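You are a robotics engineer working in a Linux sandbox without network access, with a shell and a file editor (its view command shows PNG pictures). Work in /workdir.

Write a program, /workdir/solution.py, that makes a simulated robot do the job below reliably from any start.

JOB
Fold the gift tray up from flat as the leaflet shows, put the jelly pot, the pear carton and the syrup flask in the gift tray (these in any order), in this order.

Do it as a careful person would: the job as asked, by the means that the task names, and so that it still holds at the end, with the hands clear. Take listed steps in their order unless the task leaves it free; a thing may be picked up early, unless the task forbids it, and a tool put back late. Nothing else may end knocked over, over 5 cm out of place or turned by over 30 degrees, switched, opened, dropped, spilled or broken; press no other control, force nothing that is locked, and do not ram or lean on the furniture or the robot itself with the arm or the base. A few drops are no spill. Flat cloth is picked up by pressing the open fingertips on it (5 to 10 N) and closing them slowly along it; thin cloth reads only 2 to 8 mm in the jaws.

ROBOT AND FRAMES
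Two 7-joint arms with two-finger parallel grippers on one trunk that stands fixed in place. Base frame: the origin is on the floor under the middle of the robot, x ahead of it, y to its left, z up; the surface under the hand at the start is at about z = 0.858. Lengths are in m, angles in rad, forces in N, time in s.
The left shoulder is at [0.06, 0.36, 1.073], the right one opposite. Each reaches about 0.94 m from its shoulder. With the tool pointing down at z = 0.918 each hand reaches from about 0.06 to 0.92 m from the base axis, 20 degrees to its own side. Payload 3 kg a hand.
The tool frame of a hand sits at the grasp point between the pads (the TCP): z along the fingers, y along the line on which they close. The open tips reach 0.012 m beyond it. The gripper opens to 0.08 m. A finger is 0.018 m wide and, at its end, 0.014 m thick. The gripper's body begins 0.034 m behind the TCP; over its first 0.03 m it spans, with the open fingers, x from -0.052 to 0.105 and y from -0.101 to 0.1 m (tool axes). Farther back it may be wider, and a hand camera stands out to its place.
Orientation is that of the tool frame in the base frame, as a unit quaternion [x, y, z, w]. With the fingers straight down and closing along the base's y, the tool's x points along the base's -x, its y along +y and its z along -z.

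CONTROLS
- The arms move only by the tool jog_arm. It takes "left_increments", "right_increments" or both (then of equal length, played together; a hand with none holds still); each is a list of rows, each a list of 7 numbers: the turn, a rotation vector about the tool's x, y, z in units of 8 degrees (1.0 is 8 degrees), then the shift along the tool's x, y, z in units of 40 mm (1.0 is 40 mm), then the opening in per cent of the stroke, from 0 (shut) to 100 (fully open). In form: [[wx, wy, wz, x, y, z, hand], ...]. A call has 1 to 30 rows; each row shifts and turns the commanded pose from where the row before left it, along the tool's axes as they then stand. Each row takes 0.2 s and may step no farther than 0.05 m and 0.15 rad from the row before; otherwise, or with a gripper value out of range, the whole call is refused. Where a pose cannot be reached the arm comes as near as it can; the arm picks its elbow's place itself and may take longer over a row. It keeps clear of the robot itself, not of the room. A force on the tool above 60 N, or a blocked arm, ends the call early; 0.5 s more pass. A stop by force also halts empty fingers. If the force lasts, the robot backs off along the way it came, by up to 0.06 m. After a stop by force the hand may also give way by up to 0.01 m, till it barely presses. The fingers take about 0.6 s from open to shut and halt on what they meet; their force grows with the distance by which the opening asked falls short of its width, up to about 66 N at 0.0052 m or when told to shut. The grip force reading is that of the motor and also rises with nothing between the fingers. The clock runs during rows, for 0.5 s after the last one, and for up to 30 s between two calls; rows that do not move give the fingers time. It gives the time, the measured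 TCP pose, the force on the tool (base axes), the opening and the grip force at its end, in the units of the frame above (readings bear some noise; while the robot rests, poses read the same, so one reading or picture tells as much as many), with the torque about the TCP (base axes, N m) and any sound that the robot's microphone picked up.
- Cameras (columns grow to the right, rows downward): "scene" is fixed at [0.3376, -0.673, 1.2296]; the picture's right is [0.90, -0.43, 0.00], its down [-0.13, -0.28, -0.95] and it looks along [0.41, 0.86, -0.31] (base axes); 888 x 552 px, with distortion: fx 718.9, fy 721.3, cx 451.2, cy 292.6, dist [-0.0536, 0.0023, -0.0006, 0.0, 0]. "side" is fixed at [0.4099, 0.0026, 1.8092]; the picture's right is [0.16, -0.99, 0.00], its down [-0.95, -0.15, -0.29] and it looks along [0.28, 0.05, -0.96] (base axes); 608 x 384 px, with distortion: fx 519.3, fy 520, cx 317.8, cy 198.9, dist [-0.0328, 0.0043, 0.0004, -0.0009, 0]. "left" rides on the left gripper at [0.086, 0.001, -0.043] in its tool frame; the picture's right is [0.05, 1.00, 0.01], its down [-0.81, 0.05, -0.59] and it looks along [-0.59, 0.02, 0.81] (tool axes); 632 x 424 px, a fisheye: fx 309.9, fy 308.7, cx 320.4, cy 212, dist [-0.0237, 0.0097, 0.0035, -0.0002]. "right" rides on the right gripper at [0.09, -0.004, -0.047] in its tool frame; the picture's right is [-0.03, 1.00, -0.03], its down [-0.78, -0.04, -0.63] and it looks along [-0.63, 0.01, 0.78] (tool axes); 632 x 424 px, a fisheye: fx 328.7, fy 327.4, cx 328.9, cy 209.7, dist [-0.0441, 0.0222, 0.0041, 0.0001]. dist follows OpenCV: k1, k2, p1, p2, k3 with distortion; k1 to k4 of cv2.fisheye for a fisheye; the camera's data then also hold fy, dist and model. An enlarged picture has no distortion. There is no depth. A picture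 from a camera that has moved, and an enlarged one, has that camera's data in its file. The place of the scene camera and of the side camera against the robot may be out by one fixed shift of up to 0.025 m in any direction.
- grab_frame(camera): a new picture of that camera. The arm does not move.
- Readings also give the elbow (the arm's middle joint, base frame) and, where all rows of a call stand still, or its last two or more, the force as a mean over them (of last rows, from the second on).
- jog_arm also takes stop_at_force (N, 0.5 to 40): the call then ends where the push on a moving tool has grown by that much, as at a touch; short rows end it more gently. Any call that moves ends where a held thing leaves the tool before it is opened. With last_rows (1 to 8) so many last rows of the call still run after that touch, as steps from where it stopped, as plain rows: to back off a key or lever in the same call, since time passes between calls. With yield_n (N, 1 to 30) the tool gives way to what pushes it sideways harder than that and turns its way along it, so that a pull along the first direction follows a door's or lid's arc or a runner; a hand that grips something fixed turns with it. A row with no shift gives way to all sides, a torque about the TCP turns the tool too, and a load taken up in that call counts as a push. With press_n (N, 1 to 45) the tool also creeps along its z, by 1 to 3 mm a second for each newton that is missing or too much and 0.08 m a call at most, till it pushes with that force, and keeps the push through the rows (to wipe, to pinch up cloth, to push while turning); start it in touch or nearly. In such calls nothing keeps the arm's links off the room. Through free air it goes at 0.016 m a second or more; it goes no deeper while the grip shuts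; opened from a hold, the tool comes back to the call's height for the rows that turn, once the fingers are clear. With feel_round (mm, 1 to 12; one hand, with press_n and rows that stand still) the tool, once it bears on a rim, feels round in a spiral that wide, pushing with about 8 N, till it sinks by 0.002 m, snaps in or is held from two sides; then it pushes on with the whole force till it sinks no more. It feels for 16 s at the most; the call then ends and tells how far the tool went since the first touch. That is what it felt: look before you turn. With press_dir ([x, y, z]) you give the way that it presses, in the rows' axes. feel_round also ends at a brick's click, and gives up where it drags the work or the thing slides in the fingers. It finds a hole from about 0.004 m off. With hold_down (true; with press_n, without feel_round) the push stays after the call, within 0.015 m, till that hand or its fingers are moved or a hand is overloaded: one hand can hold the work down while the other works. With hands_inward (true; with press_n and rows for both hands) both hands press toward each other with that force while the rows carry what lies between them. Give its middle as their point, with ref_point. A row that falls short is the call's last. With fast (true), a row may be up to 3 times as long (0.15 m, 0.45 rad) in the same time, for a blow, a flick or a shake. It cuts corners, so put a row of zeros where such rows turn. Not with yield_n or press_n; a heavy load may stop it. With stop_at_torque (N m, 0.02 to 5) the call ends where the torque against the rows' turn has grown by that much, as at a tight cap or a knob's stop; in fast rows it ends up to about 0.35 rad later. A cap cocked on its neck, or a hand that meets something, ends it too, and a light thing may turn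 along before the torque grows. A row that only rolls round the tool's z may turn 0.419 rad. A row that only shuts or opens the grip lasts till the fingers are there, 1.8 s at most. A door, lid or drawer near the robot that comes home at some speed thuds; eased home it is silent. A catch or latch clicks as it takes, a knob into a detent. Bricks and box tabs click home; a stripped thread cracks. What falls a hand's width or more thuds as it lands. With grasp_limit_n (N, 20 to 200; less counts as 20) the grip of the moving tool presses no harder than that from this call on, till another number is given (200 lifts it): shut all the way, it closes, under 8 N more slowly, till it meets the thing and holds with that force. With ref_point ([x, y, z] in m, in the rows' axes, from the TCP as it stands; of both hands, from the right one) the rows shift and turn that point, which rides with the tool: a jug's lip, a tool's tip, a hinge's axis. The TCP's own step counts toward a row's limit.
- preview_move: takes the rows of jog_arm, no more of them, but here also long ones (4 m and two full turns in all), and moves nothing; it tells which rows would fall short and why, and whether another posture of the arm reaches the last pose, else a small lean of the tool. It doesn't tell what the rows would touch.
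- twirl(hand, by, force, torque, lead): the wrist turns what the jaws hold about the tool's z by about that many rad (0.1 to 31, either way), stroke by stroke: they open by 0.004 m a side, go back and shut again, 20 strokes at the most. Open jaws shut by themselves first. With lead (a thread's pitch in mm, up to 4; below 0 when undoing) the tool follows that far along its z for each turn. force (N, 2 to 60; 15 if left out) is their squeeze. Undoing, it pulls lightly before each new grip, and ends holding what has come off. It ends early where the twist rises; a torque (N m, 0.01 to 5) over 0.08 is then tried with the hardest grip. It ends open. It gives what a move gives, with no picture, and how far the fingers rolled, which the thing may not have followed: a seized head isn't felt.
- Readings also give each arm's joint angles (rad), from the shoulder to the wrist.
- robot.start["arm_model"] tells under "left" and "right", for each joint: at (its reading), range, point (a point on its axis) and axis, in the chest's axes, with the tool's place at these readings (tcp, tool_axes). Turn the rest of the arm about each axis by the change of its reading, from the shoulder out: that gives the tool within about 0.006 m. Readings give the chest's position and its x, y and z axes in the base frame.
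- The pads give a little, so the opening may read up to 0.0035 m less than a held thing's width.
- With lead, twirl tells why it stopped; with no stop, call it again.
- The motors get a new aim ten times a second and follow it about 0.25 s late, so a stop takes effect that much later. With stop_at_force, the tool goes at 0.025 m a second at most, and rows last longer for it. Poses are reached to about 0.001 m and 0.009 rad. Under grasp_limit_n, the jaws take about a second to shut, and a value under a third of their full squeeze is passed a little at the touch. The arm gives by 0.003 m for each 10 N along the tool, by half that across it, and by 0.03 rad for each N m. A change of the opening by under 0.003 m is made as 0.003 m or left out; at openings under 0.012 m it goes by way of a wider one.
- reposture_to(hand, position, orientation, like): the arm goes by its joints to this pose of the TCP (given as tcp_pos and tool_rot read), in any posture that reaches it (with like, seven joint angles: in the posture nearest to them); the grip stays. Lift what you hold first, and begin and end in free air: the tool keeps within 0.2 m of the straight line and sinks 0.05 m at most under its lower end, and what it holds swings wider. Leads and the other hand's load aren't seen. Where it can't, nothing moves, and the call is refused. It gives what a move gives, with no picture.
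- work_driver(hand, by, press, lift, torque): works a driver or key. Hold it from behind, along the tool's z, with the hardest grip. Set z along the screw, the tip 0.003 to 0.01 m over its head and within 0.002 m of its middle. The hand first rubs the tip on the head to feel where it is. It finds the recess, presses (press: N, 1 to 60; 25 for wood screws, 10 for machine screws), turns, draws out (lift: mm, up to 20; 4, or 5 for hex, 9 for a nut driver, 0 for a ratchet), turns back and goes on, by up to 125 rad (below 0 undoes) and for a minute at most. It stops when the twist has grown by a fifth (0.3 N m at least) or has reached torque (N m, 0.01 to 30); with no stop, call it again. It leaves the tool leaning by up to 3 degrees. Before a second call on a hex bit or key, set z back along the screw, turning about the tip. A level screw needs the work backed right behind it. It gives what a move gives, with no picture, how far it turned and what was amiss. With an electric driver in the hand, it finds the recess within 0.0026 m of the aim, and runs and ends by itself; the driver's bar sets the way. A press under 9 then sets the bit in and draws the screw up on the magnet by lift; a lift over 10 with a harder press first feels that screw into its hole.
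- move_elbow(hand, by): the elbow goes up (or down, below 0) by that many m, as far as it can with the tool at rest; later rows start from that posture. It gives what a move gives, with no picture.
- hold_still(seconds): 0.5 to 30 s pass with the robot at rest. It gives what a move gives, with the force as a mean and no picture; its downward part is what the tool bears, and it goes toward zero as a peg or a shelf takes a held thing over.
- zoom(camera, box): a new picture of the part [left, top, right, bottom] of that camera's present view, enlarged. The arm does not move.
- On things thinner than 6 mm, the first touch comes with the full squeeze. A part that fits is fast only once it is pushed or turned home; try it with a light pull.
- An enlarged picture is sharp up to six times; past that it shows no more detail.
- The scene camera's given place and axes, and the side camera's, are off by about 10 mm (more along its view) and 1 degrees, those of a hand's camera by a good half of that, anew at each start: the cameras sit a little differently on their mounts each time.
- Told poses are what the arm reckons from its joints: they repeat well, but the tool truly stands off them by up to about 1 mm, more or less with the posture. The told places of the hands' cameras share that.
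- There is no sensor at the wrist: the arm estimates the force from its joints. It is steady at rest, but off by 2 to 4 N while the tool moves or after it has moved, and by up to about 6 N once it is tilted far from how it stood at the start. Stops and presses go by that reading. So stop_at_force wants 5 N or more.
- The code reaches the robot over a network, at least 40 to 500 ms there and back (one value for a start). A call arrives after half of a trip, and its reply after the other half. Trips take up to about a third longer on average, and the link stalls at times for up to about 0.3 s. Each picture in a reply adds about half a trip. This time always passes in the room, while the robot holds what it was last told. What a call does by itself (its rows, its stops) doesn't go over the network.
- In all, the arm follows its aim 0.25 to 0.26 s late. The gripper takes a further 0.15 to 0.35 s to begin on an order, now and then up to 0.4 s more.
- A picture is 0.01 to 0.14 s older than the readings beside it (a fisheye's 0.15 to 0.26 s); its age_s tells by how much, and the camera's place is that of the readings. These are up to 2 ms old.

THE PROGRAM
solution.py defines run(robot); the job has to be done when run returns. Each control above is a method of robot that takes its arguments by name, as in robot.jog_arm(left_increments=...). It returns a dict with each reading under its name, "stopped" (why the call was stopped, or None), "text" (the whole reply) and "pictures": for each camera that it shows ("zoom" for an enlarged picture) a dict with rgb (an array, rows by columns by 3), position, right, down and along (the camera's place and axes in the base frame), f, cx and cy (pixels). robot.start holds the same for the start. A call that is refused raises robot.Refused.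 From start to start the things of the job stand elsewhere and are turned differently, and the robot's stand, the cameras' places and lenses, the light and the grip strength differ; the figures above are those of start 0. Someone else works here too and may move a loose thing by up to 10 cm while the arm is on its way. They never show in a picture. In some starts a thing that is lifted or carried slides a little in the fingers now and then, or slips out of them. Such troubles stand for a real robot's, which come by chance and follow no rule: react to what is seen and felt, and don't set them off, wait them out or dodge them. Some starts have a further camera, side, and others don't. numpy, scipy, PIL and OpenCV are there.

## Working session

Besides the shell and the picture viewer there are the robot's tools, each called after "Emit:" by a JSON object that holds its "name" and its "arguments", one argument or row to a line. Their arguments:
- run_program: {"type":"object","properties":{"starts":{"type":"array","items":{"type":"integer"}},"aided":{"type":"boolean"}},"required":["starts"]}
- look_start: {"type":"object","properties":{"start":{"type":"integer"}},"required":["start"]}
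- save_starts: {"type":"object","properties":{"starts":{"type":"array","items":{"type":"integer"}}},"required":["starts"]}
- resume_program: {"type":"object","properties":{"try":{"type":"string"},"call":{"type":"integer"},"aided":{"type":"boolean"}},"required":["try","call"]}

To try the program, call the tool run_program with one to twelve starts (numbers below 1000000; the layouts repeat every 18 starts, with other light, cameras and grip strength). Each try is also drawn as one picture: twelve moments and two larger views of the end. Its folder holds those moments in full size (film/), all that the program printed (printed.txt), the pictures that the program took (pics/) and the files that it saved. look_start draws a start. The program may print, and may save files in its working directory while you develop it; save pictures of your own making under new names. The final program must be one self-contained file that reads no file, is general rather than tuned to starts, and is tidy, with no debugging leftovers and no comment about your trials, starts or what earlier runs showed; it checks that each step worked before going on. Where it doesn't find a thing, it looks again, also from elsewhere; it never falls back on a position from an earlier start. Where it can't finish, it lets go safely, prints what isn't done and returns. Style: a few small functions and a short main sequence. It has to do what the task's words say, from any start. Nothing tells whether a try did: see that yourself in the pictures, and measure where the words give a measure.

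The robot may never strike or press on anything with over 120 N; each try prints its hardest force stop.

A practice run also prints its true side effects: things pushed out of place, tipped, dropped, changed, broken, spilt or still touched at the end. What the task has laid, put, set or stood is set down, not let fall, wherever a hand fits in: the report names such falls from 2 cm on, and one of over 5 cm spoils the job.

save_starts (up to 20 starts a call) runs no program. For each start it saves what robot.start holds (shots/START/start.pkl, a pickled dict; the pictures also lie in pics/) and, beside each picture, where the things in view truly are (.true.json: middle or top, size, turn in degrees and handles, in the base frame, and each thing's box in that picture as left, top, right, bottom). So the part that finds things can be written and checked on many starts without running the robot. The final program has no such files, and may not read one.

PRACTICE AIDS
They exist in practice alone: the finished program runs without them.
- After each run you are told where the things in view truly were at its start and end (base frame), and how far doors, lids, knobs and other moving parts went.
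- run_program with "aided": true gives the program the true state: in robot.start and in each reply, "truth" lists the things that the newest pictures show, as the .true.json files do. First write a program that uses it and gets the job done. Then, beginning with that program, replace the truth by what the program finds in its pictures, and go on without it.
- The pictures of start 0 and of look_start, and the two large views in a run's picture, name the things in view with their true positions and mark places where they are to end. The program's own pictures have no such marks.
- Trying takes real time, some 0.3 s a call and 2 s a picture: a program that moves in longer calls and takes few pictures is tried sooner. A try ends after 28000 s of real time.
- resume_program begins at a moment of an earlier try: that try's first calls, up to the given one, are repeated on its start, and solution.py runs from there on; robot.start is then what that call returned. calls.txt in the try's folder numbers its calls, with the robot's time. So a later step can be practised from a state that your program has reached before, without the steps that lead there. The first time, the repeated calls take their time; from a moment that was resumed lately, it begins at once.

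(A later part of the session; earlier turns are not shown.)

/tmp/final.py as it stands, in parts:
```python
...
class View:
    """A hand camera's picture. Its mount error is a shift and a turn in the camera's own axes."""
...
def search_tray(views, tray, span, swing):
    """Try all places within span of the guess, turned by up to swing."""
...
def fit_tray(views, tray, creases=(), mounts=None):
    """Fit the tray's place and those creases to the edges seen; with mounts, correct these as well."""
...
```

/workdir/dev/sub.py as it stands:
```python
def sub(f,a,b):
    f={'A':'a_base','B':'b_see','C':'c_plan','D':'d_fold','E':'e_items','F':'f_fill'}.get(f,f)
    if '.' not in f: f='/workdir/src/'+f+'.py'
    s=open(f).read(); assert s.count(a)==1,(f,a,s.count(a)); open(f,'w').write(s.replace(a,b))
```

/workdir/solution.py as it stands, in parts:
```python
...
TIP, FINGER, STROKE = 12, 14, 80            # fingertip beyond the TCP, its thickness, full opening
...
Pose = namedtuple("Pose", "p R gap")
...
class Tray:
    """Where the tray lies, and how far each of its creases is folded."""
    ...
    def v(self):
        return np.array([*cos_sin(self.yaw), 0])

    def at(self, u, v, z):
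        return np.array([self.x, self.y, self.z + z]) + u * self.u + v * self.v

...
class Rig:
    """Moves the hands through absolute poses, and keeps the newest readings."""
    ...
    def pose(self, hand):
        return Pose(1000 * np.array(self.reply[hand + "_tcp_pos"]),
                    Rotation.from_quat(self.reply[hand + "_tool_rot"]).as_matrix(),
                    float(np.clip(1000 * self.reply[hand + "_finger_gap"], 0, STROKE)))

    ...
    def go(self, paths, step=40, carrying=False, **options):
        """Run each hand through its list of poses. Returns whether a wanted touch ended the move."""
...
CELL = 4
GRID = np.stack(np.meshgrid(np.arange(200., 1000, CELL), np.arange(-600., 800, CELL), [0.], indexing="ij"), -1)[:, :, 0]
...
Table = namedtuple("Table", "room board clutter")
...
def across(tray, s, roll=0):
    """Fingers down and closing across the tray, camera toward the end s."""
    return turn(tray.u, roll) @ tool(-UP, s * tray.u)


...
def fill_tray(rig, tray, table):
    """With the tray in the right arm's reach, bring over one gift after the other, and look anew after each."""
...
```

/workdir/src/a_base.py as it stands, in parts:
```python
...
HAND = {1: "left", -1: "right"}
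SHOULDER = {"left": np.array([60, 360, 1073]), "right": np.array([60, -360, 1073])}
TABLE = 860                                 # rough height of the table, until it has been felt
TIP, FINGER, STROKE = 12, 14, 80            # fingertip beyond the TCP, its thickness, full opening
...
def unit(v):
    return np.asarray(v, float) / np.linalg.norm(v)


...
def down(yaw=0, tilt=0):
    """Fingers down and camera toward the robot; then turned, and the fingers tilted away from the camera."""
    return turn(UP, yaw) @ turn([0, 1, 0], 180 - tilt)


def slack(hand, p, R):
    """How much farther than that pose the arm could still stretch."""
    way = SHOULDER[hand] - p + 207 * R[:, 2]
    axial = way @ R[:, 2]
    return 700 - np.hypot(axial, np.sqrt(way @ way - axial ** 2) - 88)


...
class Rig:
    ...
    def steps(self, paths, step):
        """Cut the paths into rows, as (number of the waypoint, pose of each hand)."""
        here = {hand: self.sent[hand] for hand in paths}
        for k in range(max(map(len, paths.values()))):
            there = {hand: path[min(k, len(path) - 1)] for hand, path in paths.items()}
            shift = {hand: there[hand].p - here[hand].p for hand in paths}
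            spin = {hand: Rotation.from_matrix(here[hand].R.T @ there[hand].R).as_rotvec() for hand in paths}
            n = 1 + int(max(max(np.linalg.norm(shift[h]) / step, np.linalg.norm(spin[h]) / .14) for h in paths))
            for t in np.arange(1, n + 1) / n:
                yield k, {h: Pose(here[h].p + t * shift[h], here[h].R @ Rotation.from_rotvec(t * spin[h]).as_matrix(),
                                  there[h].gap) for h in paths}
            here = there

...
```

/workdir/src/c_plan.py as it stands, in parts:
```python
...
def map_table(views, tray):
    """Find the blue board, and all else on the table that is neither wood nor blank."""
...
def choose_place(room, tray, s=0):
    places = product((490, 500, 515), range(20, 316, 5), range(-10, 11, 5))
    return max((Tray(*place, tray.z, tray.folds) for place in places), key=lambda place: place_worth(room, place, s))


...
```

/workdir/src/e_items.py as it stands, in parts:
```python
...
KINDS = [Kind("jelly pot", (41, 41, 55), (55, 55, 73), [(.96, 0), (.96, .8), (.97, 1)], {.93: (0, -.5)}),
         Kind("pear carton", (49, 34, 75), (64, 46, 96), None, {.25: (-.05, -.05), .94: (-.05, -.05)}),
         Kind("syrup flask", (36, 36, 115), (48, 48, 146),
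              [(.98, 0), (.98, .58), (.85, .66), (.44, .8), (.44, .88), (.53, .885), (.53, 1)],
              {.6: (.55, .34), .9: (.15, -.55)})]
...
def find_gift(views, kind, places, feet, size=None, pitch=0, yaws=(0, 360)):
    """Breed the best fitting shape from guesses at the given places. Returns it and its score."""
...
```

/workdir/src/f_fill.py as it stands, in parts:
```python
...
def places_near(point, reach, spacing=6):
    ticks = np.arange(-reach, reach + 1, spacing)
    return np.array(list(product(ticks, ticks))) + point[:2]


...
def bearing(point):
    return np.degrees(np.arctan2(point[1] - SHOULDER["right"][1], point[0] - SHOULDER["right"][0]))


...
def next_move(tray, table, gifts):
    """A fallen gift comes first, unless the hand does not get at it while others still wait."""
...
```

View /workdir/runs/136_start44/film.png

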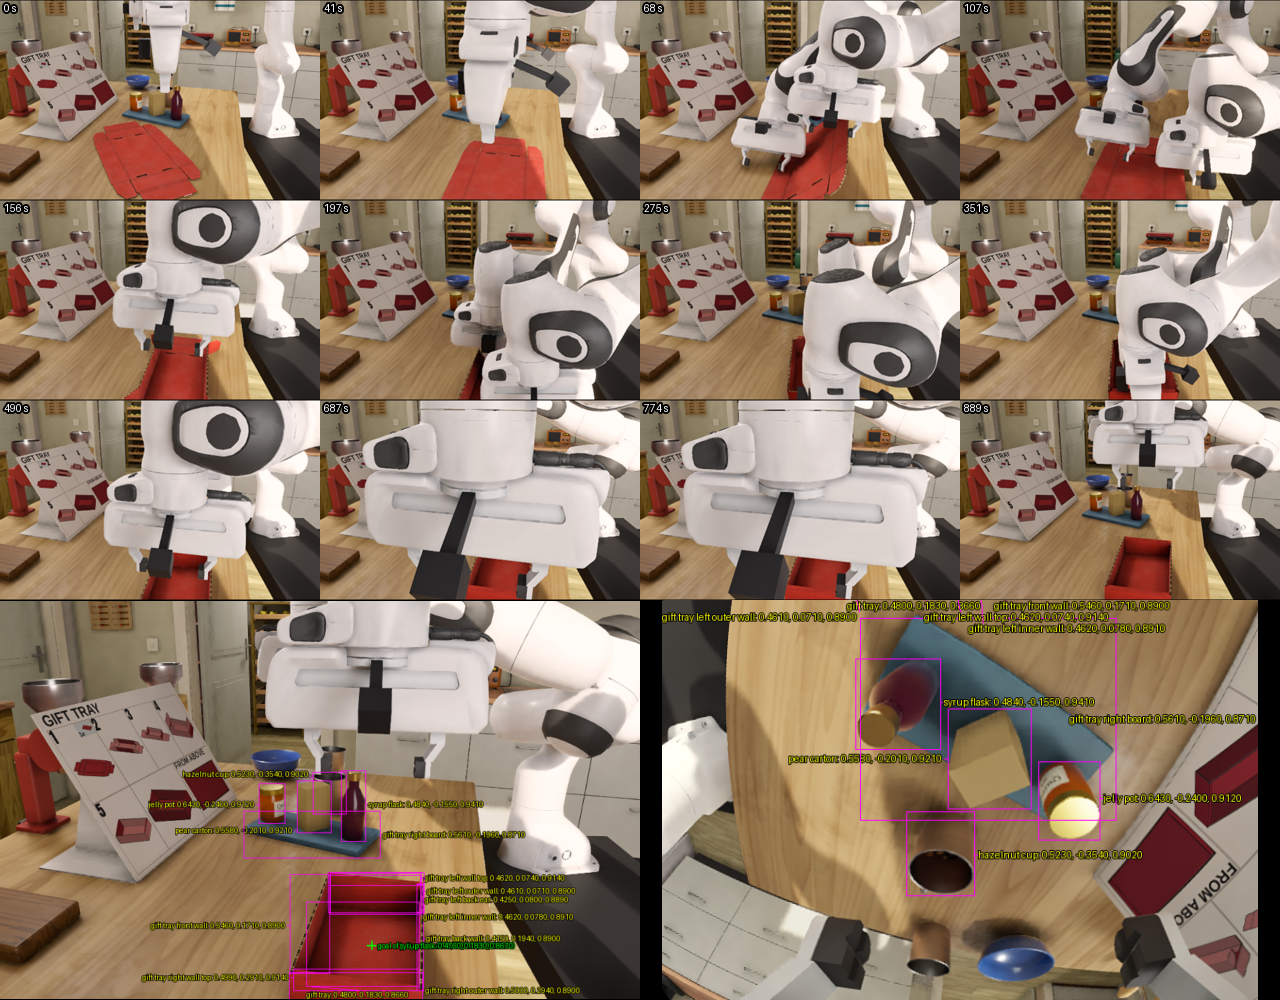

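```bash
cd /workdir && mkdir -p dev/bak136 && cp src/*.py dev/bak136/ && cat src/*.py > solution.py && cat >> solution.py <<'EOF'

def run(robot):
    np.set_printoptions(precision=2, suppress=True, linewidth=200)
    rig = Rig(robot)
    def st(tag):
        print(tag, rig.pose('left').p, rig.reply['left_joint angles'], rig.reply['left_elbow'], '| R', rig.pose('right').p, rig.reply['right_joint angles'])
    st('start')
    tray = Tray(480, 183, -10, 864.5)
    try:
        rig.go({"left": [Pose(tray.at(330, 0, 240), across(tray, 1), STROKE)]})
    except Trouble as t:
        print('trouble', t)
    print(rig.reply['text'][:700])
    st('after')
    print(tray.at(330,0,240))
EOF
```

```text
(no output)
```

Emit:
{"name": "resume_program", "arguments": {
  "try": "136_start44",
  "call": 301
}}

```text
start 44: the program ran to its end; ended at 529 s after 1 calls; force stops 0; side effects: none; picture: runs/137_start44/film.png
truly, at the start (base frame, m): gift tray middle [0.597, 0.071, 0.866], turned 116.0 degrees; jelly pot middle [0.643, -0.24, 0.912], turned -103.0 degrees; gift tray inside top [0.593, 0.069, 0.867], turned 116.0 degrees; pear carton middle [0.558, -0.201, 0.921], turned 34.0 degrees; syrup flask middle [0.484, -0.155, 0.941], turned -6.0 degrees; gift tray right wall top middle [0.525, 0.219, 0.866], turned to 0.0 degrees (shut 90.0, open 0.0); gift tray right outer wall middle [0.537, 0.195, 0.866], turned to 0.0 degrees (shut 90.0, open 0.0); gift tray right inner wall middle [0.514, 0.243, 0.866], turned to 0.0 degrees (shut 90.0, open 0.0); gift tray right back ear middle [0.456, 0.157, 0.866], turned to 0.0 degrees (shut 90.0, open 0.0); gift tray right front ear middle [0.617, 0.235, 0.866], turned to 0.0 degrees (shut 90.0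, open 0.0); gift tray back wall middle [0.515, 0.031, 0.866], turned to 0.0 degrees (shut 90.0, open 0.0); gift tray front wall middle [0.679, 0.11, 0.866], turned to 0.0 degrees (shut 90.0, open 0.0); hazelnut cup middle [0.523, -0.354, 0.902], turned -110.0 degrees; gift tray right board middle [0.561, -0.196, 0.871], turned 65.0 degrees; gift tray leaflet middle [0.88, -0.208, 0.997], turned -102.0 degrees; juice glass middle [0.717, 0.424, 0.907], turned 77.0 degrees
truly, at the end (base frame, m): gift tray middle [0.48, 0.183, 0.866], turned 80.0 degrees; jelly pot middle [0.643, -0.24, 0.912], turned -103.0 degrees; gift tray inside top [0.476, 0.183, 0.867], turned 80.0 degrees; pear carton middle [0.558, -0.201, 0.921], turned 34.0 degrees; syrup flask middle [0.484, -0.155, 0.941], turned -6.0 degrees; gift tray right board middle [0.561, -0.196, 0.871], turned 65.0 degrees; juice glass middle [0.717, 0.424, 0.907], turned 77.0 degrees; juice glass middle [0.739, 0.522, 0.907], turned 77.0 degrees; gift tray right wall top middle [0.499, 0.291, 0.914], turned to 89.3 degrees (shut 90.0, open 0.0); hazelnut cup middle [0.523, -0.354, 0.902], turned -110.0 degrees; gift tray right outer wall middle [0.5, 0.294, 0.89], turned to 89.4 degrees (shut 90.0, open 0.0); gift tray right inner wall middle [0.498, 0.287, 0.89], turned to 89.9 degrees (shut 90.0, open 0.0); gift tray right front ear middle [0.536, 0.285, 0.889], turned to 89.6 degrees (shut 90.0, open 0.0); gift tray right back ear middle [0.462, 0.297, 0.889], turned to 89.6 degrees (shut 90.0, open 0.0); gift tray left wall top middle [0.462, 0.074, 0.914], turned to 87.4 degrees (shut 90.0, open 0.0); gift tray left front ear middle [0.499, 0.068, 0.889], turned to 89.6 degrees (shut 90.0, open 0.0)
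truly, parts that move: gift tray right wall top turns from 90 (shut) to 0 (open) degrees: 0 at the start, 0 to 90.8 on the way, 89.3 at the end; gift tray right outer wall turns from 90 (shut) to 0 (open) degrees: 0 at the start, -0.1 to 90.6 on the way, 89.4 at the end; gift tray right inner wall turns from 90 (shut) to 0 (open) degrees: 0 at the start, 0 to 124 on the way, 89.9 at the end; gift tray right back ear turns from 90 (shut) to 0 (open) degrees: 0 at the start, -78.9 to 155 on the way, 89.6 at the end; gift tray right front ear turns from 90 (shut) to 0 (open) degrees: 0 at the start, -73.1 to 154 on the way, 89.6 at the end; gift tray back wall turns from 90 (shut) to 0 (open) degrees: 0 at the start, -0.1 to 161.5 on the way, 89.9 at the end; gift tray front wall turns from 90 (shut) to 0 (open) degrees: 0 at the start, -0.1 to 159.3 on the way, 89.4 at the end; gift tray left back ear turns from 90 (shut) to 0 (open) degrees: 0 at the start, -78.9 to 154.7 on the way, 89.6 at the end
start [ 488.2  241.5 1130.4] [1.627, -0.887, -1.031, 2.236, -0.731, 1.491, -0.77] [0.1429, 0.5741, 1.3061] | R [ 551.8 -165.8 1130.4] [0.314, -0.094, 0.061, 2.026, 0.005, 1.21, 1.768]
time: 528.9
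left_tcp_pos: [0.5379, 0.5083, 1.1048]
left_tool_rot: [0.767, 0.642, -0.002, -0.003]
left_ft_force: [-0.5, -1.1, -2.1]
left_wrist_torque: [0.07, 0.11, 0.14]
left_finger_gap: 0.0798
left_grasp_force: 0.0
left_joint angles: [1.368, -1.079, -1.204, 2.08, -0.967, 1.623, -1.333]
left_elbow: [0.0819, 0.635, 1.2479]
right_tcp_pos: [0.5518, -0.1658, 1.1305]
right_tool_rot: [0.642, 0.767, 0.001, 0.0]
right_ft_force: [0.5, 0.5, 0.1]
right_wrist_torque: [-0.08, -0.08, 0.15]
right_finger_gap: 0.0801
right_grasp_force: 0.1
right_joint angles: [0.314, -0.094, 0.061, 2.026, 0.005, 1.21, 1.766]
right_elbow: [0.108, -0.3392, 1.3949]
left joints allow a turn about the tool's z of: [2.443, -3.84]
c
after [ 537.9  508.3 1104.8] [1.368, -1.079, -1.204, 2.08, -0.967, 1.623, -1.333] [0.0819, 0.635, 1.2479] | R [ 551.8 -165.8 1130.5] [0.314, -0.094, 0.061, 2.026, 0.005, 1.21, 1.766]
[ 537.3   507.99 1104.5 ]
```

```bash
cd /workdir && ls runs/136_start44/pics | head -16; ls runs/136_start44/pics | wc -l; cat dev/mk.py; cat dev/sub.py; ls dev; cat dev/t1.py
```

```text
000_left.json
000_left.png
000_right.json
000_right.png
000_scene.json
000_scene.png
000_side.json
000_side.png
002_left.json
002_left.png
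003_right.json
003_right.png
006_left.json
006_left.png
007_right.json
007_right.png
244
import sys,pickle,zlib,base64,glob,numpy as np
runs='117_start12 117_start14 117_start16 128_start37 128_start38 128_start40 128_start41 111_start11 111_start13 111_start15 111_start9'.split()
S={}
for r in runs:
    t,tb,m=pickle.load(open(f'/workdir/runs/{r}/state.pkl','rb'))
    L=pickle.load(open(f'/workdir/runs/{r}/log.pkl','rb')); T=L[-1][3]
    key=[x for n in ('jelly pot','pear carton','syrup flask') for x in T[n]['size']]
    S[r]=dict(key=key,tray={k:(float(v) if k!='folds' else {a:float(b) for a,b in v.items()}) for k,v in t.items()},taken=np.packbits(tb[0]<0).tobytes(),board=tb[1].tolist(),clutter=tb[2].round().astype(int).tolist(),mounts={h:v.tolist() for h,v in m.items()})
blob=base64.b64encode(zlib.compress(pickle.dumps(S))).decode()
src=''.join(open(f).read() for f in sorted(glob.glob('/workdir/src/*.py')))+open('/workdir/dev/t1.py').read()+open('/workdir/dev/t5.py').read()
src+=f'''
import zlib,base64
ARGS={sys.argv[2:]!r}
def restore(robot):
    spy=Spy(robot); keep,wrap=logged(spy); rig=spy.rig=Rig(spy)
    for c in ('scene','left','right'): spy.grab_frame(camera=c)
    S=pickle.loads(zlib.decompress(base64.b64decode({blob!r})))
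    key=np.array([x for k in KINDS for x in (spy.T[k.name]['size'] if k.name in spy.T else [np.nan]*3)])
    name=min(S,key=lambda r:np.nansum(abs(key-S[r]['key']))); s=S[name]; print('state',name)
    rig.mounts={{h:np.array(v) for h,v in s['mounts'].items()}}
    taken=np.unpackbits(np.frombuffer(s['taken'],'u1'))[:GRID[...,0].size].reshape(GRID.shape[:2])>0
    room=CELL*(ndimage.distance_transform_edt(~taken)-ndimage.distance_transform_edt(taken))
    return spy,rig,Tray(**s['tray']),Table(room,np.array(s['board']),np.array(s['clutter'],float)),keep,wrap
'''+open(f'/workdir/dev/{sys.argv[1]}.py').read()
open('/workdir/solution.py','w').write(src)
def sub(f,a,b):
    f={'A':'a_base','B':'b_see','C':'c_plan','D':'d_fold','E':'e_items','F':'f_fill'}.get(f,f)
    if '.' not in f: f='/workdir/src/'+f+'.py'
    s=open(f).read(); assert s.count(a)==1,(f,a,s.count(a)); open(f,'w').write(s.replace(a,b))
bak128
bak136
drop.py
drop2.py
e1.py
e10.py
e11.py
e12.py
e13.py
e14.py
e15.py
e16.py
e2.py
e3.py
e4.py
e5.py
e6.py
e7.py
e8.py
e9.py
f1.py
f2.py
g1.py
g2.py
g3.py
g4.py
g5.py
g6.py
ik.py
k1.py
lib.py
m.py
m1.py
m2.py
maps.pkl
mk.py
sub.py
t1.py
t2.py
t3.py
t4.py
t5.py
t6.py
t7.py
t8.py
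t9.py
tab.py
topv.py
v1.py
v2.py
v3.py
v4.py
v5.py
vv.py

import pickle
np.set_printoptions(precision=1,suppress=True,linewidth=200)
class Spy:
    """passes calls on, keeps the truth"""
    def __init__(s,robot): s.r=robot; s.T={}; s.start=robot.start; s.Refused=robot.Refused; s.note(robot.start); s.n=0; s.log=[]; globals()['ARM']=robot.start.get('arm_model') or ARM0
    def note(s,r):
        for t in r.get('truth') or []: s.T[t['name']]=t
    def __getattr__(s,n):
        def f(**k):
            r=getattr(s.r,n)(**k); s.note(r); s.n+=1
            if 'left_elbow' in r: s.log.append((*arm_gap(r),s.n,swivel(r),swivel(r,'right')))
            x=' | '.join(l for l in r['text'].split('\n') if not l.startswith(('left_','right_','chest','time','stops so far','hardest press')) and 'joints allow' not in l)
            if n=='jog_arm' and x: print('   .' if 'as was asked' in x or 'left the tool' in x else '  !',s.n,x[:230],*([max(r['left_ft_force'][2],0),r['right_ft_force'][2]] if 'click' in x else []))
            return r
        return f
    def tray(s,z=None):
        T=s.T; t=T['gift tray']; P=lambda n:1000*np.array(T['gift tray '+n]['pivot'])
        a=np.radians(t['yaw']); u=np.array([np.cos(a),np.sin(a),0]); c=[1000*np.array(t['centre'])]
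        try:
            u=u+2*unit(P('right outer wall')-P('left outer wall')); c+=[P(n) for n in ('back wall','front wall','left outer wall','right outer wall')]
        except KeyError: pass
        f=1 if u[1]>0 else -1; u=u*f; c=np.mean(c,0); folds={}
        for n,t2 in T.items():
            if 'now' in t2 and n.startswith('gift tray'):
                e=f if 'right' in n else -f; w=f if 'front' in n else -f
                k=('ear',e,w) if 'ear' in n else ('outer',e) if 'outer' in n else ('top',e) if 'top' in n else ('inner',e) if 'inner' in n else ('wall',w)
                folds[k]=t2['now']
        return Tray(c[0],c[1],np.degrees(np.arctan2(-u[0],u[1])),c[2]-1.5 if z is None else z,folds)
def brief(t):
    a=lambda *k:'%.0f'%t.angle(*k)
    return f"({t.x:.1f} {t.y:.1f} {t.yaw:.1f} z{t.z:.1f}) w {a('wall',1)},{a('wall',-1)}"+''.join(f" {'LR'[s<0]} e{a('ear',s,1)},{a('ear',s,-1)} {a('outer',s)}/{a('top',s)}/{a('inner',s)}" for s in (1,-1))
def chatty(rig,spy,split=0):
    go=rig.go
    def one(paths,*a,**k):
        r=go(paths,*a,**k); t=spy.tray()
        print('    ',spy.n,*[f"{h[0]}{t.local(rig.pose(h).p)} F{rig.force(h)@np.c_[t.u,t.v,UP]} g{rig.pose(h).gap:.0f}" for h in HAND.values()],brief(t)); return r
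    def go2(paths,*a,**k):
        if split and len(paths)==1:
            (h,p),=paths.items()
            for i in range(0,len(p),split): r=one({h:p[i:i+split]},*a,**k)
            return r
        return one(paths,*a,**k)
    rig.go=go2
def endlog(rig,spy,s,split=1):
    go=rig.go; h=HAND[s]
    def one(paths,*a,**k):
        r=go(paths,*a,**k); t=spy.tray(); q=rig.pose(h); p=t.local(q.p); F=rig.force(h)@np.c_[s*t.u,t.v,UP]; A=lambda *k:'%.1f'%t.angle(*k)
        print(f"E{spy.n} {s*p[0]-q.gap/2:.0f}..{s*p[0]+q.gap/2:.0f} z{p[2]-12:.1f} F{F[0]:.0f},{F[1]:.0f},{F[2]:.0f} g{q.gap:.1f}/{rig.reply[h+'_grasp_force']:.0f} e{A('ear',s,1)},{A('ear',s,-1)} {A('outer',s)}/{A('top',s)}/{A('inner',s)} H{rig.force(other(h))@np.c_[s*t.u,UP]} tilt{np.degrees(q.R[:,2]@np.c_[s*t.u,t.v])} yaw{np.degrees(q.R[:,1]@t.v):.1f}"); return r
    def go2(paths,*a,**k):
        if split and list(paths)==[h]:
            p=paths[h]; i=0
            while i<len(p):
                j=i+1
                while j<len(p) and np.allclose(p[j].p,p[i].p) and p[j].gap==p[i].gap: j+=1
                r=one({h:p[i:j]},*a,**k); i=j
                if r: break
            return r
        return one(paths,*a,**k)
    rig.go=go2
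    return go
def arms(r):
    o=[]
    for h in ('left','right'):
        R=Rotation.from_quat(r[h+'_tool_rot']).as_matrix(); e=1000*np.array(r[h+'_elbow']); w=1000*np.array(r[h+'_tcp_pos'])-207*R[:,2]; d=w-e; s=w-SHOULDER[h]
        o.append('%s e%s az%.0f(%.0f) q%s'%(h[0],e.round().astype(int),np.degrees(np.arctan2(d[1],d[0])),np.degrees(np.arctan2(s[1],s[0])),np.degrees(r[h+'_joint angles']).round().astype(int)))
    return ' '.join(o)
def balls(r,h):
    R=Rotation.from_quat(r[h+'_tool_rot']).as_matrix(); z=R[:,2]; p=1000*np.array(r[h+'_tcp_pos']); m=ARM[h]; Q=np.eye(3); X=[]
    for i in range(7): X.append(Q@m['axis'][i]); Q=Q@Rotation.from_rotvec(np.array(m['axis'][i])*(r[h+'_joint angles'][i]-m['at'][i])).as_matrix()
    f=X[4]*np.sign(X[4]@(p-207*z-1000*np.array(r[h+'_elbow']))); d=unit(f-z*(f@z)); W=p-207*z-88*d; a=np.cross(z,d)*(1 if h=='left' else -1)
    B=[]
    for n,A,C,rad in (('bulge',W+40*a,W+85*a,50),('strut',W+85*a,W+70*a-200*f,30),('l6',W-10*a,W+20*a,50),('l7',p-130*z,p-245*z,46),('fore',W-200*f,W-330*f,60)):
        B+=[(n,A+t*(C-A),rad) for t in np.linspace(0,1,8)]
    return B
def arm_gap(r):
    L,Rr=balls(r,'left'),balls(r,'right'); D=distance.cdist([b[1] for b in L],[b[1] for b in Rr])-np.add.outer([b[2] for b in L],[b[2] for b in Rr])
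    i,j=np.unravel_index(D.argmin(),D.shape); return round(D.min()),L[i][0],Rr[j][0]
def swivel(r,h='left'):
    R=Rotation.from_quat(r[h+'_tool_rot']).as_matrix(); w=1000*np.array(r[h+'_tcp_pos'])-207*R[:,2]-SHOULDER[h]
    return round((1000*np.array(r[h+'_elbow'])-SHOULDER[h])@unit(np.cross(UP,w))*(1 if h=='left' else -1))
ARM0={'left': {'axis': [[0.0, 0.0, -1.0], [0.3539, 0.9353, 0.0], [0.1789, -0.0677, -0.9815], [0.4451, 0.8953, 0.0194], [-0.8634, 0.4233, 0.2746], [0.4402, 0.8979, -0.0001], [-0.0002, 0.0002, 1.0]], 'at': [0.36181, -0.19251, 0.10158, 2.04046, 0.02025, 1.29242, 0.45588]}, 'right': {'axis': [[0.0, 0.0, 1.0], [-0.096, 0.9954, 0.0], [-0.3154, -0.0304, 0.9485], [-0.1741, 0.9844, -0.0263], [0.9622, 0.1643, -0.2173], [-0.1683, 0.9857, 0.0001], [0.0012, 0.0003, -1.0]], 'at': [0.09617, -0.32254, 0.08308, 2.11132, 0.02705, 1.35054, 0.16842]}}
```

```bash
cd /workdir && cat > dev/rp.py <<'EOF'
import sys,glob,json,pickle,numpy as np
from PIL import Image
exec(''.join(open(f).read() for f in sorted(glob.glob('/workdir/src/*.py'))))
np.set_printoptions(precision=1,suppress=True,linewidth=200)
def pics(run):
    out=[]
    for f in sorted(glob.glob(f'/workdir/runs/{run}/pics/*.json')):
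        n,h=f.split('/')[-1][:-5].split('_')
        if int(n) and h in('left','right'): out.append((int(n),h,f))
    return out
def load(item,mounts):
    n,h,f=item; d=json.load(open(f)); d['rgb']=np.array(Image.open(f[:-4]+'png').convert('RGB')); return View(h,d,mounts[h])
def state(run,z):
    P=pics(run); mounts={h:np.zeros(6) for h in HAND.values()}
    views=[load(p,mounts) for p in P[:6]]
    tray=fit_tray(views,search_tray(views,Tray(620,150,0,TABLE),264,90),mounts=mounts); table=map_table(views,tray)
    goal=choose_place(table.room,tray); goal.z=z
    views=[load(p,mounts) for p in P[6:12]]
    tray=fit_tray(views,search_tray(views,goal,48,12),mounts=mounts)
    return P,table,mounts
FOLDED={**{('wall',w):90 for w in(1,-1)},**{(k,s):90 for k in('outer','top','inner') for s in(1,-1)},**{('ear',s,w):90 for s in(1,-1) for w in(1,-1)}}
if __name__=='__main__':
    run=sys.argv[1]; x,y,yaw,z,n=map(float,sys.argv[2:7])
    P,table,mounts=state(run,z); print(P[-1])
    tray=Tray(x,y,yaw,z,FOLDED)
    pickle.dump((vars(tray),tuple(table),mounts),open(f'/workdir/runs/{run}/state.pkl','wb'))
    outer=[load(p,mounts) for p in P if p[0]>=n and p[1]=='right'][:3]
    gifts={}
    for kind in KINDS:
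        g,s=find_gift(outer,kind,places_near(table.board,210),(z+9,z+13)); gifts[kind.name]=g; print(kind.name,np.array(g[1:]),s)
    m=next_move(tray,table,gifts); print(m.cost,m.gift.kind.name,m.grip,m.final,bearing(m.gift[1:3]))
EOF
python3 dev/rp.py 136_start44 480 183 -10 864.5 294
```

```text
(500, 'right', '/workdir/runs/136_start44/pics/500_right.json')
jelly pot [ 646.6 -240.5  875.9  259.6    0.    50.3   51.1   66.2] 0.23542355809671187
pear carton [ 559.1 -201.1  877.5  394.6    0.    52.7   38.5   87.4] 0.23816008340059358
syrup flask [ 487.5 -162.6  877.4  501.1    0.    40.5   47.7  133.5] 0.26257292443609526
0.003233615086828206 pear carton Grip(yaw=np.float64(124.57336089524807), tilt=0, depth=24, play=26) Grip(yaw=np.float64(80.0), tilt=0, depth=24, play=12) 17.663199794590298
```

```bash
cd /workdir && python3 - <<'EOF'
exec(open('/workdir/dev/sub.py').read())
sub('A','''def slack(hand, p, R):''','''def wrist_turn(start, end):
    """The rotation vector between two sets of tool axes: the long way round, if the short one passes the wrist's stop."""
    spin = Rotation.from_matrix(start.T @ end).as_rotvec()
    before, after = ((np.degrees(np.arctan2(R[1, 0], R[0, 0])) - WRIST_STOP) % 360 for R in (start, end))
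    return spin - 2 * np.pi * unit(spin) if (after - before) * np.sign(start[2] @ spin) < -150 else spin


def slack(hand, p, R):''')
sub('A','''spin = {hand: Rotation.from_matrix(here[hand].R.T @ there[hand].R).as_rotvec() for hand in paths}''','''spin = {hand: wrist_turn(here[hand].R, there[hand].R) for hand in paths}''')
sub('A','''TABLE = 860                                 # rough''','''WRIST_STOP = 30                             # the bearing to which a hand cannot turn its camera
TABLE = 860                                 # rough''')
EOF
python3 - <<'EOF'
import glob
exec(''.join(open(f).read() for f in sorted(glob.glob('/workdir/src/*.py'))))
for a,b,t in [(-80,125,0),(125,-80,0),(-100,90,0),(170,45,0),(-80,170,25),(-80,100,12),(-80,101,25),(0,0,0),(10,-10,0),(100,-105,0),(205,215,0),(100,235,0)]:
    s=wrist_turn(down(a),down(b,t)); m=down(a)@Rotation.from_rotvec(s/2).as_matrix(); print(a,b,np.degrees(s).round(),np.degrees(np.arctan2(-m[1,0],-m[0,0])).round(),m[2,2].round(2),np.allclose(down(a)@Rotation.from_rotvec(s).as_matrix(),down(b,t)))
EOF
```

```text
-80 125 [  -0.    0. -205.] 23.0 -1.0 True
125 -80 [  0.   0. 205.] 23.0 -1.0 True
-100 90 [  -0.    0. -190.] -5.0 -1.0 True
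170 45 [  0.  -0. 125.] 108.0 -1.0 True
-80 170 [ -53.   37. -239.] 40.0 -0.89 True
-80 100 [ -19.   -0. -179.] 9.0 -0.99 True
-80 101 [ -39.    0. -177.] 8.0 -0.95 True
0 0 [0. 0. 0.] -0.0 -1.0 True
10 -10 [ 0.  0. 20.] -0.0 -1.0 True
100 -105 [  0.   0. 205.] -2.0 -1.0 True
205 215 [  0.   0. 350.] 30.0 -1.0 True
100 235 [  0.   0. 225.] -13.0 -1.0 True
```

```bash
cd /workdir && cat > dev/mk2.py <<'EOF'
import sys,pickle,zlib,base64,glob,numpy as np
t,tb,m=pickle.load(open(f'/workdir/runs/{sys.argv[1]}/state.pkl','rb'))
S=dict(tray={k:(float(v) if k!='folds' else {a:float(b) for a,b in v.items()}) for k,v in t.items()},taken=np.packbits(tb[0]<0).tobytes(),board=tb[1].tolist(),clutter=tb[2].round().astype(int).tolist(),mounts={h:v.tolist() for h,v in m.items()})
blob=base64.b64encode(zlib.compress(pickle.dumps(S))).decode()
src=''.join(open(f).read() for f in sorted(glob.glob('/workdir/src/*.py')))
src+=f'''
import zlib,base64,pickle
np.set_printoptions(precision=1,suppress=True,linewidth=200)
def run(robot):
    rig=Rig(robot); s=pickle.loads(zlib.decompress(base64.b64decode({blob!r})))
    rig.mounts={{h:np.array(v) for h,v in s['mounts'].items()}}
    taken=np.unpackbits(np.frombuffer(s['taken'],'u1'))[:GRID[...,0].size].reshape(GRID.shape[:2])>0
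    room=CELL*(ndimage.distance_transform_edt(~taken)-ndimage.distance_transform_edt(taken))
    f=find_gift
    def fg(views,*a,**k):
        g,sc=f(views,*a,**k); print(g.kind.name,len(views),np.array(g[1:]),'%.2f'%sc); return g,sc
    globals()['find_gift']=fg
    fill_tray(rig,Tray(**s['tray']),Table(room,np.array(s['board']),np.array(s['clutter'],float)))
'''
open('/workdir/solution.py','w').write(src)
EOF
python3 dev/mk2.py 136_start44
```

```text
(no output)
```

Emit:
{"name": "resume_program", "arguments": {
  "try": "136_start44",
  "call": 301
}}

```text
start 44: the program ran to its end; ended at 700 s after 83 calls; force stops 0; side effects: none; picture: runs/138_start44/film.png
truly, at the start (base frame, m): gift tray middle [0.597, 0.071, 0.866], turned 116.0 degrees; jelly pot middle [0.643, -0.24, 0.912], turned -103.0 degrees; gift tray inside top [0.593, 0.069, 0.867], turned 116.0 degrees; pear carton middle [0.558, -0.201, 0.921], turned 34.0 degrees; syrup flask middle [0.484, -0.155, 0.941], turned -6.0 degrees; gift tray right wall top middle [0.525, 0.219, 0.866], turned to 0.0 degrees (shut 90.0, open 0.0); gift tray right outer wall middle [0.537, 0.195, 0.866], turned to 0.0 degrees (shut 90.0, open 0.0); gift tray right inner wall middle [0.514, 0.243, 0.866], turned to 0.0 degrees (shut 90.0, open 0.0); gift tray right back ear middle [0.456, 0.157, 0.866], turned to 0.0 degrees (shut 90.0, open 0.0); gift tray right front ear middle [0.617, 0.235, 0.866], turned to 0.0 degrees (shut 90.0, open 0.0); gift tray back wall middle [0.515, 0.031, 0.866], turned to 0.0 degrees (shut 90.0, open 0.0); gift tray front wall middle [0.679, 0.11, 0.866], turned to 0.0 degrees (shut 90.0, open 0.0); hazelnut cup middle [0.523, -0.354, 0.902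], turned -110.0 degrees; gift tray right board middle [0.561, -0.196, 0.871], turned 65.0 degrees; gift tray leaflet middle [0.88, -0.208, 0.997], turned -102.0 degrees; juice glass middle [0.717, 0.424, 0.907], turned 77.0 degrees
truly, at the end (base frame, m): gift tray middle [0.48, 0.183, 0.866], turned 80.0 degrees; jelly pot middle [0.47, 0.116, 0.902], turned -37.0 degrees; gift tray inside top [0.477, 0.183, 0.867], turned 80.0 degrees; pear carton middle [0.511, 0.24, 0.911], turned -9.0 degrees; syrup flask middle [0.457, 0.184, 0.931], turned 0.0 degrees; gift tray right wall top middle [0.499, 0.291, 0.914], turned to 89.3 degrees (shut 90.0, open 0.0); gift tray right inner wall middle [0.498, 0.287, 0.89], turned to 89.9 degrees (shut 90.0, open 0.0); gift tray right outer wall middle [0.5, 0.294, 0.89], turned to 89.4 degrees (shut 90.0, open 0.0); gift tray back wall middle [0.415, 0.194, 0.89], turned to 89.9 degrees (shut 90.0, open 0.0); gift tray front wall middle [0.546, 0.171, 0.89], turned to 89.4 degrees (shut 90.0, open 0.0); gift tray right board middle [0.561, -0.196, 0.871], turned 65.0 degrees; gift tray left wall top middle [0.462, 0.074, 0.914], turned to 87.4 degrees (shut 90.0, open 0.0); gift tray left inner wall middle [0.462, 0.078, 0.891], turned to 91.8 degrees (shut 90.0, open 0.0); gift tray left outer wall middle [0.461, 0.071, 0.89], turned to 89.4 degrees (shut 90.0, open 0.0); hazelnut cup middle [0.523, -0.354, 0.902], turned -110.0 degrees; gift tray left back ear middle [0.425, 0.08, 0.889], turned to 89.6 degrees (shut 90.0, open 0.0)
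truly, parts that move: gift tray right wall top turns from 90 (shut) to 0 (open) degrees: 0 at the start, 0 to 89.3 on the way, 89.3 at the end; gift tray right outer wall turns from 90 (shut) to 0 (open) degrees: 0 at the start, 0 to 89.4 on the way, 89.4 at the end; gift tray right inner wall turns from 90 (shut) to 0 (open) degrees: 0 at the start, 0 to 89.9 on the way, 89.9 at the end; gift tray right back ear turns from 90 (shut) to 0 (open) degrees: 0 at the start, 0 to 89.6 on the way, 89.6 at the end; gift tray right front ear turns from 90 (shut) to 0 (open) degrees: 0 at the start, 0 to 89.6 on the way, 89.6 at the end; gift tray back wall turns from 90 (shut) to 0 (open) degrees: 0 at the start, 0 to 89.9 on the way, 89.9 at the end; gift tray front wall turns from 90 (shut) to 0 (open) degrees: 0 at the start, 0 to 89.4 on the way, 89.4 at the end; gift tray left wall top turns from 90 (shut) to 0 (open) degrees: 87.4 at the start, 87.4 to 87.4 on the way, 87.4 at the end
jelly pot 3 [ 645.4 -241.8  874.1  670.     0.    48.9   49.7   71.8] 0.27
pear carton 3 [ 559.  -201.7  876.9  754.9    0.    52.6   37.3   87.7] 0.34
syrup flask 3 [ 484.4 -155.9  874.2  523.     0.    45.1   36.   128.7] 0.32
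pear carton 1 [ 558.6 -199.8  876.9 1294.2    0.    52.6   37.3   87.7] 0.25
jelly pot 3 [ 645.2 -241.7  874.4  212.6    0.    48.9   49.7   71.8] 0.27
jelly pot 3 [507.1 238.7 870.5 389.4   0.   48.9  49.7  71.8] 0.14
pear carton 3 [ 643.6 -233.6  873.5  139.9    0.    52.6   37.3   87.7] 0.17
pear carton 3 [511.6 239.5 869.3 530.6   0.   52.6  37.3  87.7] 0.34
syrup flask 3 [ 484.1 -156.3  874.8   67.     0.    45.1   36.   128.7] 0.31
syrup flask 3 [455.4 263.6 870.5 482.4   0.   45.1  36.  128.7] 0.11
jelly pot 1 [ 646.8 -240.3  874.4  770.7    0.    48.9   49.7   71.8] 0.27
jelly pot 3 [ 527.5 -325.1  874.4  -21.2    0.    48.9   49.7   71.8] 0.14
jelly pot 3 [469.5 117.4 867.1 603.    0.   48.9  49.7  71.8] 0.34
pear carton 3 [ 529.  -326.2  868.  1224.4    0.    52.6   37.3   87.7] 0.17
pear carton 3 [512.  239.2 867.2 352.1   0.   52.6  37.3  87.7] 0.35
syrup flask 3 [ 484.3 -156.3  874.2  263.1    0.    45.1   36.   128.7] 0.30
syrup flask 3 [430.6 135.8 864.5 211.4   0.   45.1  36.  128.7] 0.13
syrup flask 1 [ 486.9 -154.5  874.2  632.     0.    45.1   36.   128.7] 0.29
jelly pot 3 [ 524.9 -330.3  870.9  557.     0.    48.9   49.7   71.8] 0.14
jelly pot 3 [469.5 115.  864.5 671.4   0.   48.9  49.7  71.8] 0.30
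pear carton 3 [ 483.4 -287.9  873.   145.     0.    52.6   37.3   87.7] 0.17
pear carton 3 [ 511.8  239.6  867.  1250.4    0.    52.6   37.3   87.7] 0.33
syrup flask 3 [514.9  42.1 866.7 849.6   0.   45.1  36.  128.7] 0.15
syrup flask 3 [457.2 184.5 866.  572.4   0.   45.1  36.  128.7] 0.33
```

```bash
cd /workdir && cat src/*.py > solution.py && python3 -c "import solution" && md5sum solution.py
```

```text
dc39fc6f8304757c0a5f311ec788df5a  solution.py
```

Emit:
{"name": "run_program", "arguments": {
  "starts": [49,50,51,52,53,54,55,56,57,58,59,60]
}}

```text
start 49: the program ran to its end; ended at 708 s after 390 calls; force stops 0; side effects: none; picture: runs/139_start49/film.png
truly, at the start (base frame, m): gift tray middle [0.593, 0.121, 0.871], turned -51.0 degrees; jelly pot middle [0.574, -0.211, 0.911], turned -133.0 degrees; gift tray inside top [0.596, 0.124, 0.873], turned -51.0 degrees; pear carton middle [0.671, -0.219, 0.924], turned -27.0 degrees; syrup flask middle [0.774, -0.24, 0.95], turned 139.0 degrees; gift tray right board middle [0.677, -0.225, 0.875], turned -101.0 degrees; gift tray back wall middle [0.664, 0.178, 0.871], turned to 0.0 degrees (shut 90.0, open 0.0); gift tray left back ear middle [0.575, 0.286, 0.871], turned to 0.0 degrees (shut 90.0, open 0.0); gift tray left outer wall middle [0.507, 0.228, 0.871], turned to 0.0 degrees (shut 90.0, open 0.0); gift tray right front ear middle [0.611, -0.043, 0.871], turned to 0.0 degrees (shut 90.0, open 0.0); hazelnut cup middle [0.694, -0.389, 0.907], turned -94.0 degrees; gift tray left wall top middle [0.49, 0.249, 0.871], turned to 0.0 degrees (shut 90.0, open 0.0); gift tray left inner wall middle [0.473, 0.27, 0.871], turned to 0.0 degrees (shut 90.0, open 0.0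); gift tray right inner wall middle [0.714, -0.028, 0.871], turned to 0.0 degrees (shut 90.0, open 0.0); gift tray right back ear middle [0.75, 0.069, 0.871], turned to 0.0 degrees (shut 90.0, open 0.0); gift tray front wall middle [0.523, 0.064, 0.871], turned to 0.0 degrees (shut 90.0, open 0.0)
truly, at the end (base frame, m): gift tray middle [0.502, 0.188, 0.871], turned -89.0 degrees; jelly pot middle [0.504, 0.12, 0.902], turned -57.0 degrees; gift tray inside top [0.506, 0.188, 0.873], turned -89.0 degrees; pear carton middle [0.521, 0.248, 0.915], turned 1.0 degrees; syrup flask middle [0.478, 0.187, 0.941], turned 170.0 degrees; gift tray left wall top middle [0.5, 0.298, 0.919], turned to 88.5 degrees (shut 90.0, open 0.0); gift tray left inner wall middle [0.5, 0.295, 0.896], turned to 90.7 degrees (shut 90.0, open 0.0); gift tray left outer wall middle [0.5, 0.302, 0.895], turned to 89.4 degrees (shut 90.0, open 0.0); gift tray left back ear middle [0.537, 0.299, 0.894], turned to 89.6 degrees (shut 90.0, open 0.0); gift tray left front ear middle [0.462, 0.297, 0.894], turned to 89.6 degrees (shut 90.0, open 0.0); gift tray back wall middle [0.569, 0.189, 0.895], turned to 89.4 degrees (shut 90.0, open 0.0); gift tray front wall middle [0.435, 0.187, 0.895], turned to 89.5 degrees (shut 90.0, open 0.0); gift tray right board middle [0.677, -0.225, 0.875], turned -101.0 degrees; gift tray right wall top middle [0.504, 0.078, 0.919], turned to 88.1 degrees (shut 90.0, open 0.0); gift tray right inner wall middle [0.504, 0.082, 0.896], turned to 91.0 degrees (shut 90.0, open 0.0); gift tray right outer wall middle [0.504, 0.075, 0.895], turned to 89.4 degrees (shut 90.0, open 0.0)
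truly, parts that move: gift tray back wall turns from 90 (shut) to 0 (open) degrees: 0 at the start, 0 to 159.6 on the way, 89.4 at the end; gift tray left back ear turns from 90 (shut) to 0 (open) degrees: 0 at the start, -74.5 to 152.6 on the way, 89.6 at the end; gift tray left outer wall turns from 90 (shut) to 0 (open) degrees: 0 at the start, -0.1 to 90.6 on the way, 89.4 at the end; gift tray right front ear turns from 90 (shut) to 0 (open) degrees: 0 at the start, -78.9 to 158.2 on the way, 89.6 at the end; gift tray left wall top turns from 90 (shut) to 0 (open) degrees: 0 at the start, 0 to 90 on the way, 88.5 at the end; gift tray left inner wall turns from 90 (shut) to 0 (open) degrees: 0 at the start, 0 to 131.2 on the way, 90.7 at the end; gift tray right inner wall turns from 90 (shut) to 0 (open) degrees: 0 at the start, 0 to 134.4 on the way, 91 at the end; gift tray right back ear turns from 90 (shut) to 0 (open) degrees: 0 at the start, -68.8 to 154.1 on the way, 89.6 at the end
The tray is folded, and the three gifts stand in it.

start 50: the program ran to its end; ended at 790 s after 405 calls; force stops 0; side effects: none; picture: runs/139_start50/film.png
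truly, at the start (base frame, m): gift tray middle [0.599, 0.205, 0.852], turned -104.0 degrees; jelly pot middle [0.511, -0.099, 0.894], turned -3.0 degrees; gift tray inside top [0.602, 0.204, 0.853], turned -104.0 degrees; pear carton middle [0.62, -0.101, 0.902], turned 147.0 degrees; syrup flask middle [0.712, -0.095, 0.932], turned 70.0 degrees; gift tray left front ear middle [0.545, 0.361, 0.852], turned to 0.0 degrees (shut 90.0, open 0.0); gift tray front wall middle [0.511, 0.226, 0.852], turned to 0.0 degrees (shut 90.0, open 0.0); gift tray right board middle [0.619, -0.09, 0.856], turned -87.0 degrees; hazelnut cup middle [0.648, -0.243, 0.888], turned -95.0 degrees; gift tray left outer wall middle [0.632, 0.338, 0.852], turned to 0.0 degrees (shut 90.0, open 0.0); gift tray left wall top middle [0.638, 0.365, 0.852], turned to 0.0 degrees (shut 90.0, open 0.0); gift tray left inner wall middle [0.645, 0.391, 0.852], turned to 0.0 degrees (shut 90.0, open 0.0); gift tray right inner wall middle [0.553, 0.018, 0.852], turned to 0.0 degrees (shut 90.0, open 0.0); gift tray right wall top middle [0.559, 0.045, 0.852], turned to 0.0 degrees (shut 90.0, open 0.0); gift tray right outer wall middle [0.566, 0.071, 0.852], turned to 0.0 degrees (shut 90.0, open 0.0); gift tray right front ear middle [0.478, 0.091, 0.852], turned to 0.0 degrees (shut 90.0, open 0.0)
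truly, at the end (base frame, m): gift tray middle [0.473, 0.182, 0.851], turned -99.0 degrees; jelly pot middle [0.464, 0.116, 0.885], turned 48.0 degrees; gift tray inside top [0.477, 0.182, 0.853], turned -99.0 degrees; pear carton middle [0.505, 0.236, 0.893], turned 171.0 degrees; syrup flask middle [0.453, 0.186, 0.922], turned 91.0 degrees; gift tray left wall top middle [0.491, 0.291, 0.9], turned to 89.4 degrees (shut 90.0, open 0.0); gift tray left inner wall middle [0.491, 0.287, 0.876], turned to 89.7 degrees (shut 90.0, open 0.0); gift tray left outer wall middle [0.492, 0.295, 0.876], turned to 89.4 degrees (shut 90.0, open 0.0); gift tray left front ear middle [0.455, 0.297, 0.874], turned to 89.6 degrees (shut 90.0, open 0.0); gift tray left back ear middle [0.528, 0.285, 0.875], turned to 89.6 degrees (shut 90.0, open 0.0); gift tray right board middle [0.619, -0.09, 0.856], turned -87.0 degrees; gift tray front wall middle [0.408, 0.193, 0.876], turned to 90.0 degrees (shut 90.0, open 0.0); gift tray back wall middle [0.539, 0.172, 0.876], turned to 89.4 degrees (shut 90.0, open 0.0); gift tray right wall top middle [0.455, 0.074, 0.9], turned to 88.4 degrees (shut 90.0, open 0.0); hazelnut cup middle [0.648, -0.243, 0.888], turned -95.0 degrees; gift tray right back ear middle [0.492, 0.068, 0.875], turned to 89.6 degrees (shut 90.0, open 0.0)
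truly, parts that move: gift tray left front ear turns from 90 (shut) to 0 (open) degrees: 0 at the start, -78.9 to 159.4 on the way, 89.6 at the end; gift tray front wall turns from 90 (shut) to 0 (open) degrees: 0 at the start, -0.1 to 161.8 on the way, 90 at the end; gift tray left outer wall turns from 90 (shut) to 0 (open) degrees: 0 at the start, -0.1 to 90.6 on the way, 89.4 at the end; gift tray left wall top turns from 90 (shut) to 0 (open) degrees: 0 at the start, 0 to 91 on the way, 89.4 at the end; gift tray left inner wall turns from 90 (shut) to 0 (open) degrees: 0 at the start, 0 to 134.3 on the way, 89.7 at the end; gift tray right inner wall turns from 90 (shut) to 0 (open) degrees: 0 at the start, 0 to 134.5 on the way, 90.7 at the end; gift tray right wall top turns from 90 (shut) to 0 (open) degrees: 0 at the start, 0 to 88.7 on the way, 88.4 at the end; gift tray right outer wall turns from 90 (shut) to 0 (open) degrees: 0 at the start, 0 to 90.7 on the way, 89.4 at the end
The tray is folded, and the three gifts stand in it.

start 51: the program ran to its end; ended at 796 s after 406 calls; force stops 0; side effects: none; picture: runs/139_start51/film.png
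truly, at the start (base frame, m): gift tray middle [0.578, 0.204, 0.854], turned 82.0 degrees; jelly pot middle [0.602, -0.123, 0.899], turned 89.0 degrees; gift tray inside top [0.574, 0.204, 0.856], turned 82.0 degrees; pear carton middle [0.681, -0.107, 0.907], turned -122.0 degrees; syrup flask middle [0.765, -0.1, 0.934], turned 2.0 degrees; hazelnut cup middle [0.644, -0.278, 0.89], turned -141.0 degrees; gift tray right board middle [0.684, -0.111, 0.859], turned -81.0 degrees; oat cup middle [0.631, -0.4, 0.89], turned -135.0 degrees; gift tray right back ear middle [0.51, 0.354, 0.854], turned to 0.0 degrees (shut 90.0, open 0.0); gift tray right outer wall middle [0.598, 0.34, 0.854], turned to 0.0 degrees (shut 90.0, open 0.0); muesli bowl middle [0.837, -0.35, 0.879], turned 46.0 degrees; gift tray back wall middle [0.488, 0.217, 0.854], turned to 0.0 degrees (shut 90.0, open 0.0); gift tray right wall top middle [0.602, 0.367, 0.854], turned to 0.0 degrees (shut 90.0, open 0.0); gift tray right inner wall middle [0.606, 0.393, 0.854], turned to 0.0 degrees (shut 90.0, open 0.0); gift tray right front ear middle [0.687, 0.329, 0.854], turned to 0.0 degrees (shut 90.0, open 0.0); gift tray left inner wall middle [0.551, 0.014, 0.854], turned to 0.0 degrees (shut 90.0, open 0.0)
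truly, at the end (base frame, m): gift tray middle [0.497, 0.18, 0.854], turned 91.0 degrees; jelly pot middle [0.498, 0.113, 0.889], turned 151.0 degrees; gift tray inside top [0.493, 0.18, 0.856], turned 91.0 degrees; pear carton middle [0.497, 0.245, 0.898], turned 1.0 degrees; syrup flask middle [0.476, 0.179, 0.925], turned 33.0 degrees; gift tray right wall top middle [0.495, 0.29, 0.902], turned to 89.0 degrees (shut 90.0, open 0.0); gift tray right outer wall middle [0.495, 0.294, 0.878], turned to 89.4 degrees (shut 90.0, open 0.0); gift tray right front ear middle [0.532, 0.291, 0.877], turned to 89.6 degrees (shut 90.0, open 0.0); gift tray right back ear middle [0.457, 0.29, 0.877], turned to 89.6 degrees (shut 90.0, open 0.0); gift tray front wall middle [0.563, 0.181, 0.878], turned to 89.4 degrees (shut 90.0, open 0.0); gift tray back wall middle [0.43, 0.179, 0.878], turned to 89.7 degrees (shut 90.0, open 0.0); gift tray right board middle [0.684, -0.111, 0.859], turned -81.0 degrees; gift tray left wall top middle [0.498, 0.07, 0.902], turned to 88.9 degrees (shut 90.0, open 0.0); gift tray left inner wall middle [0.498, 0.074, 0.879], turned to 90.2 degrees (shut 90.0, open 0.0); gift tray left outer wall middle [0.498, 0.067, 0.878], turned to 89.4 degrees (shut 90.0, open 0.0); gift tray left front ear middle [0.536, 0.071, 0.877], turned to 89.6 degrees (shut 90.0, open 0.0)
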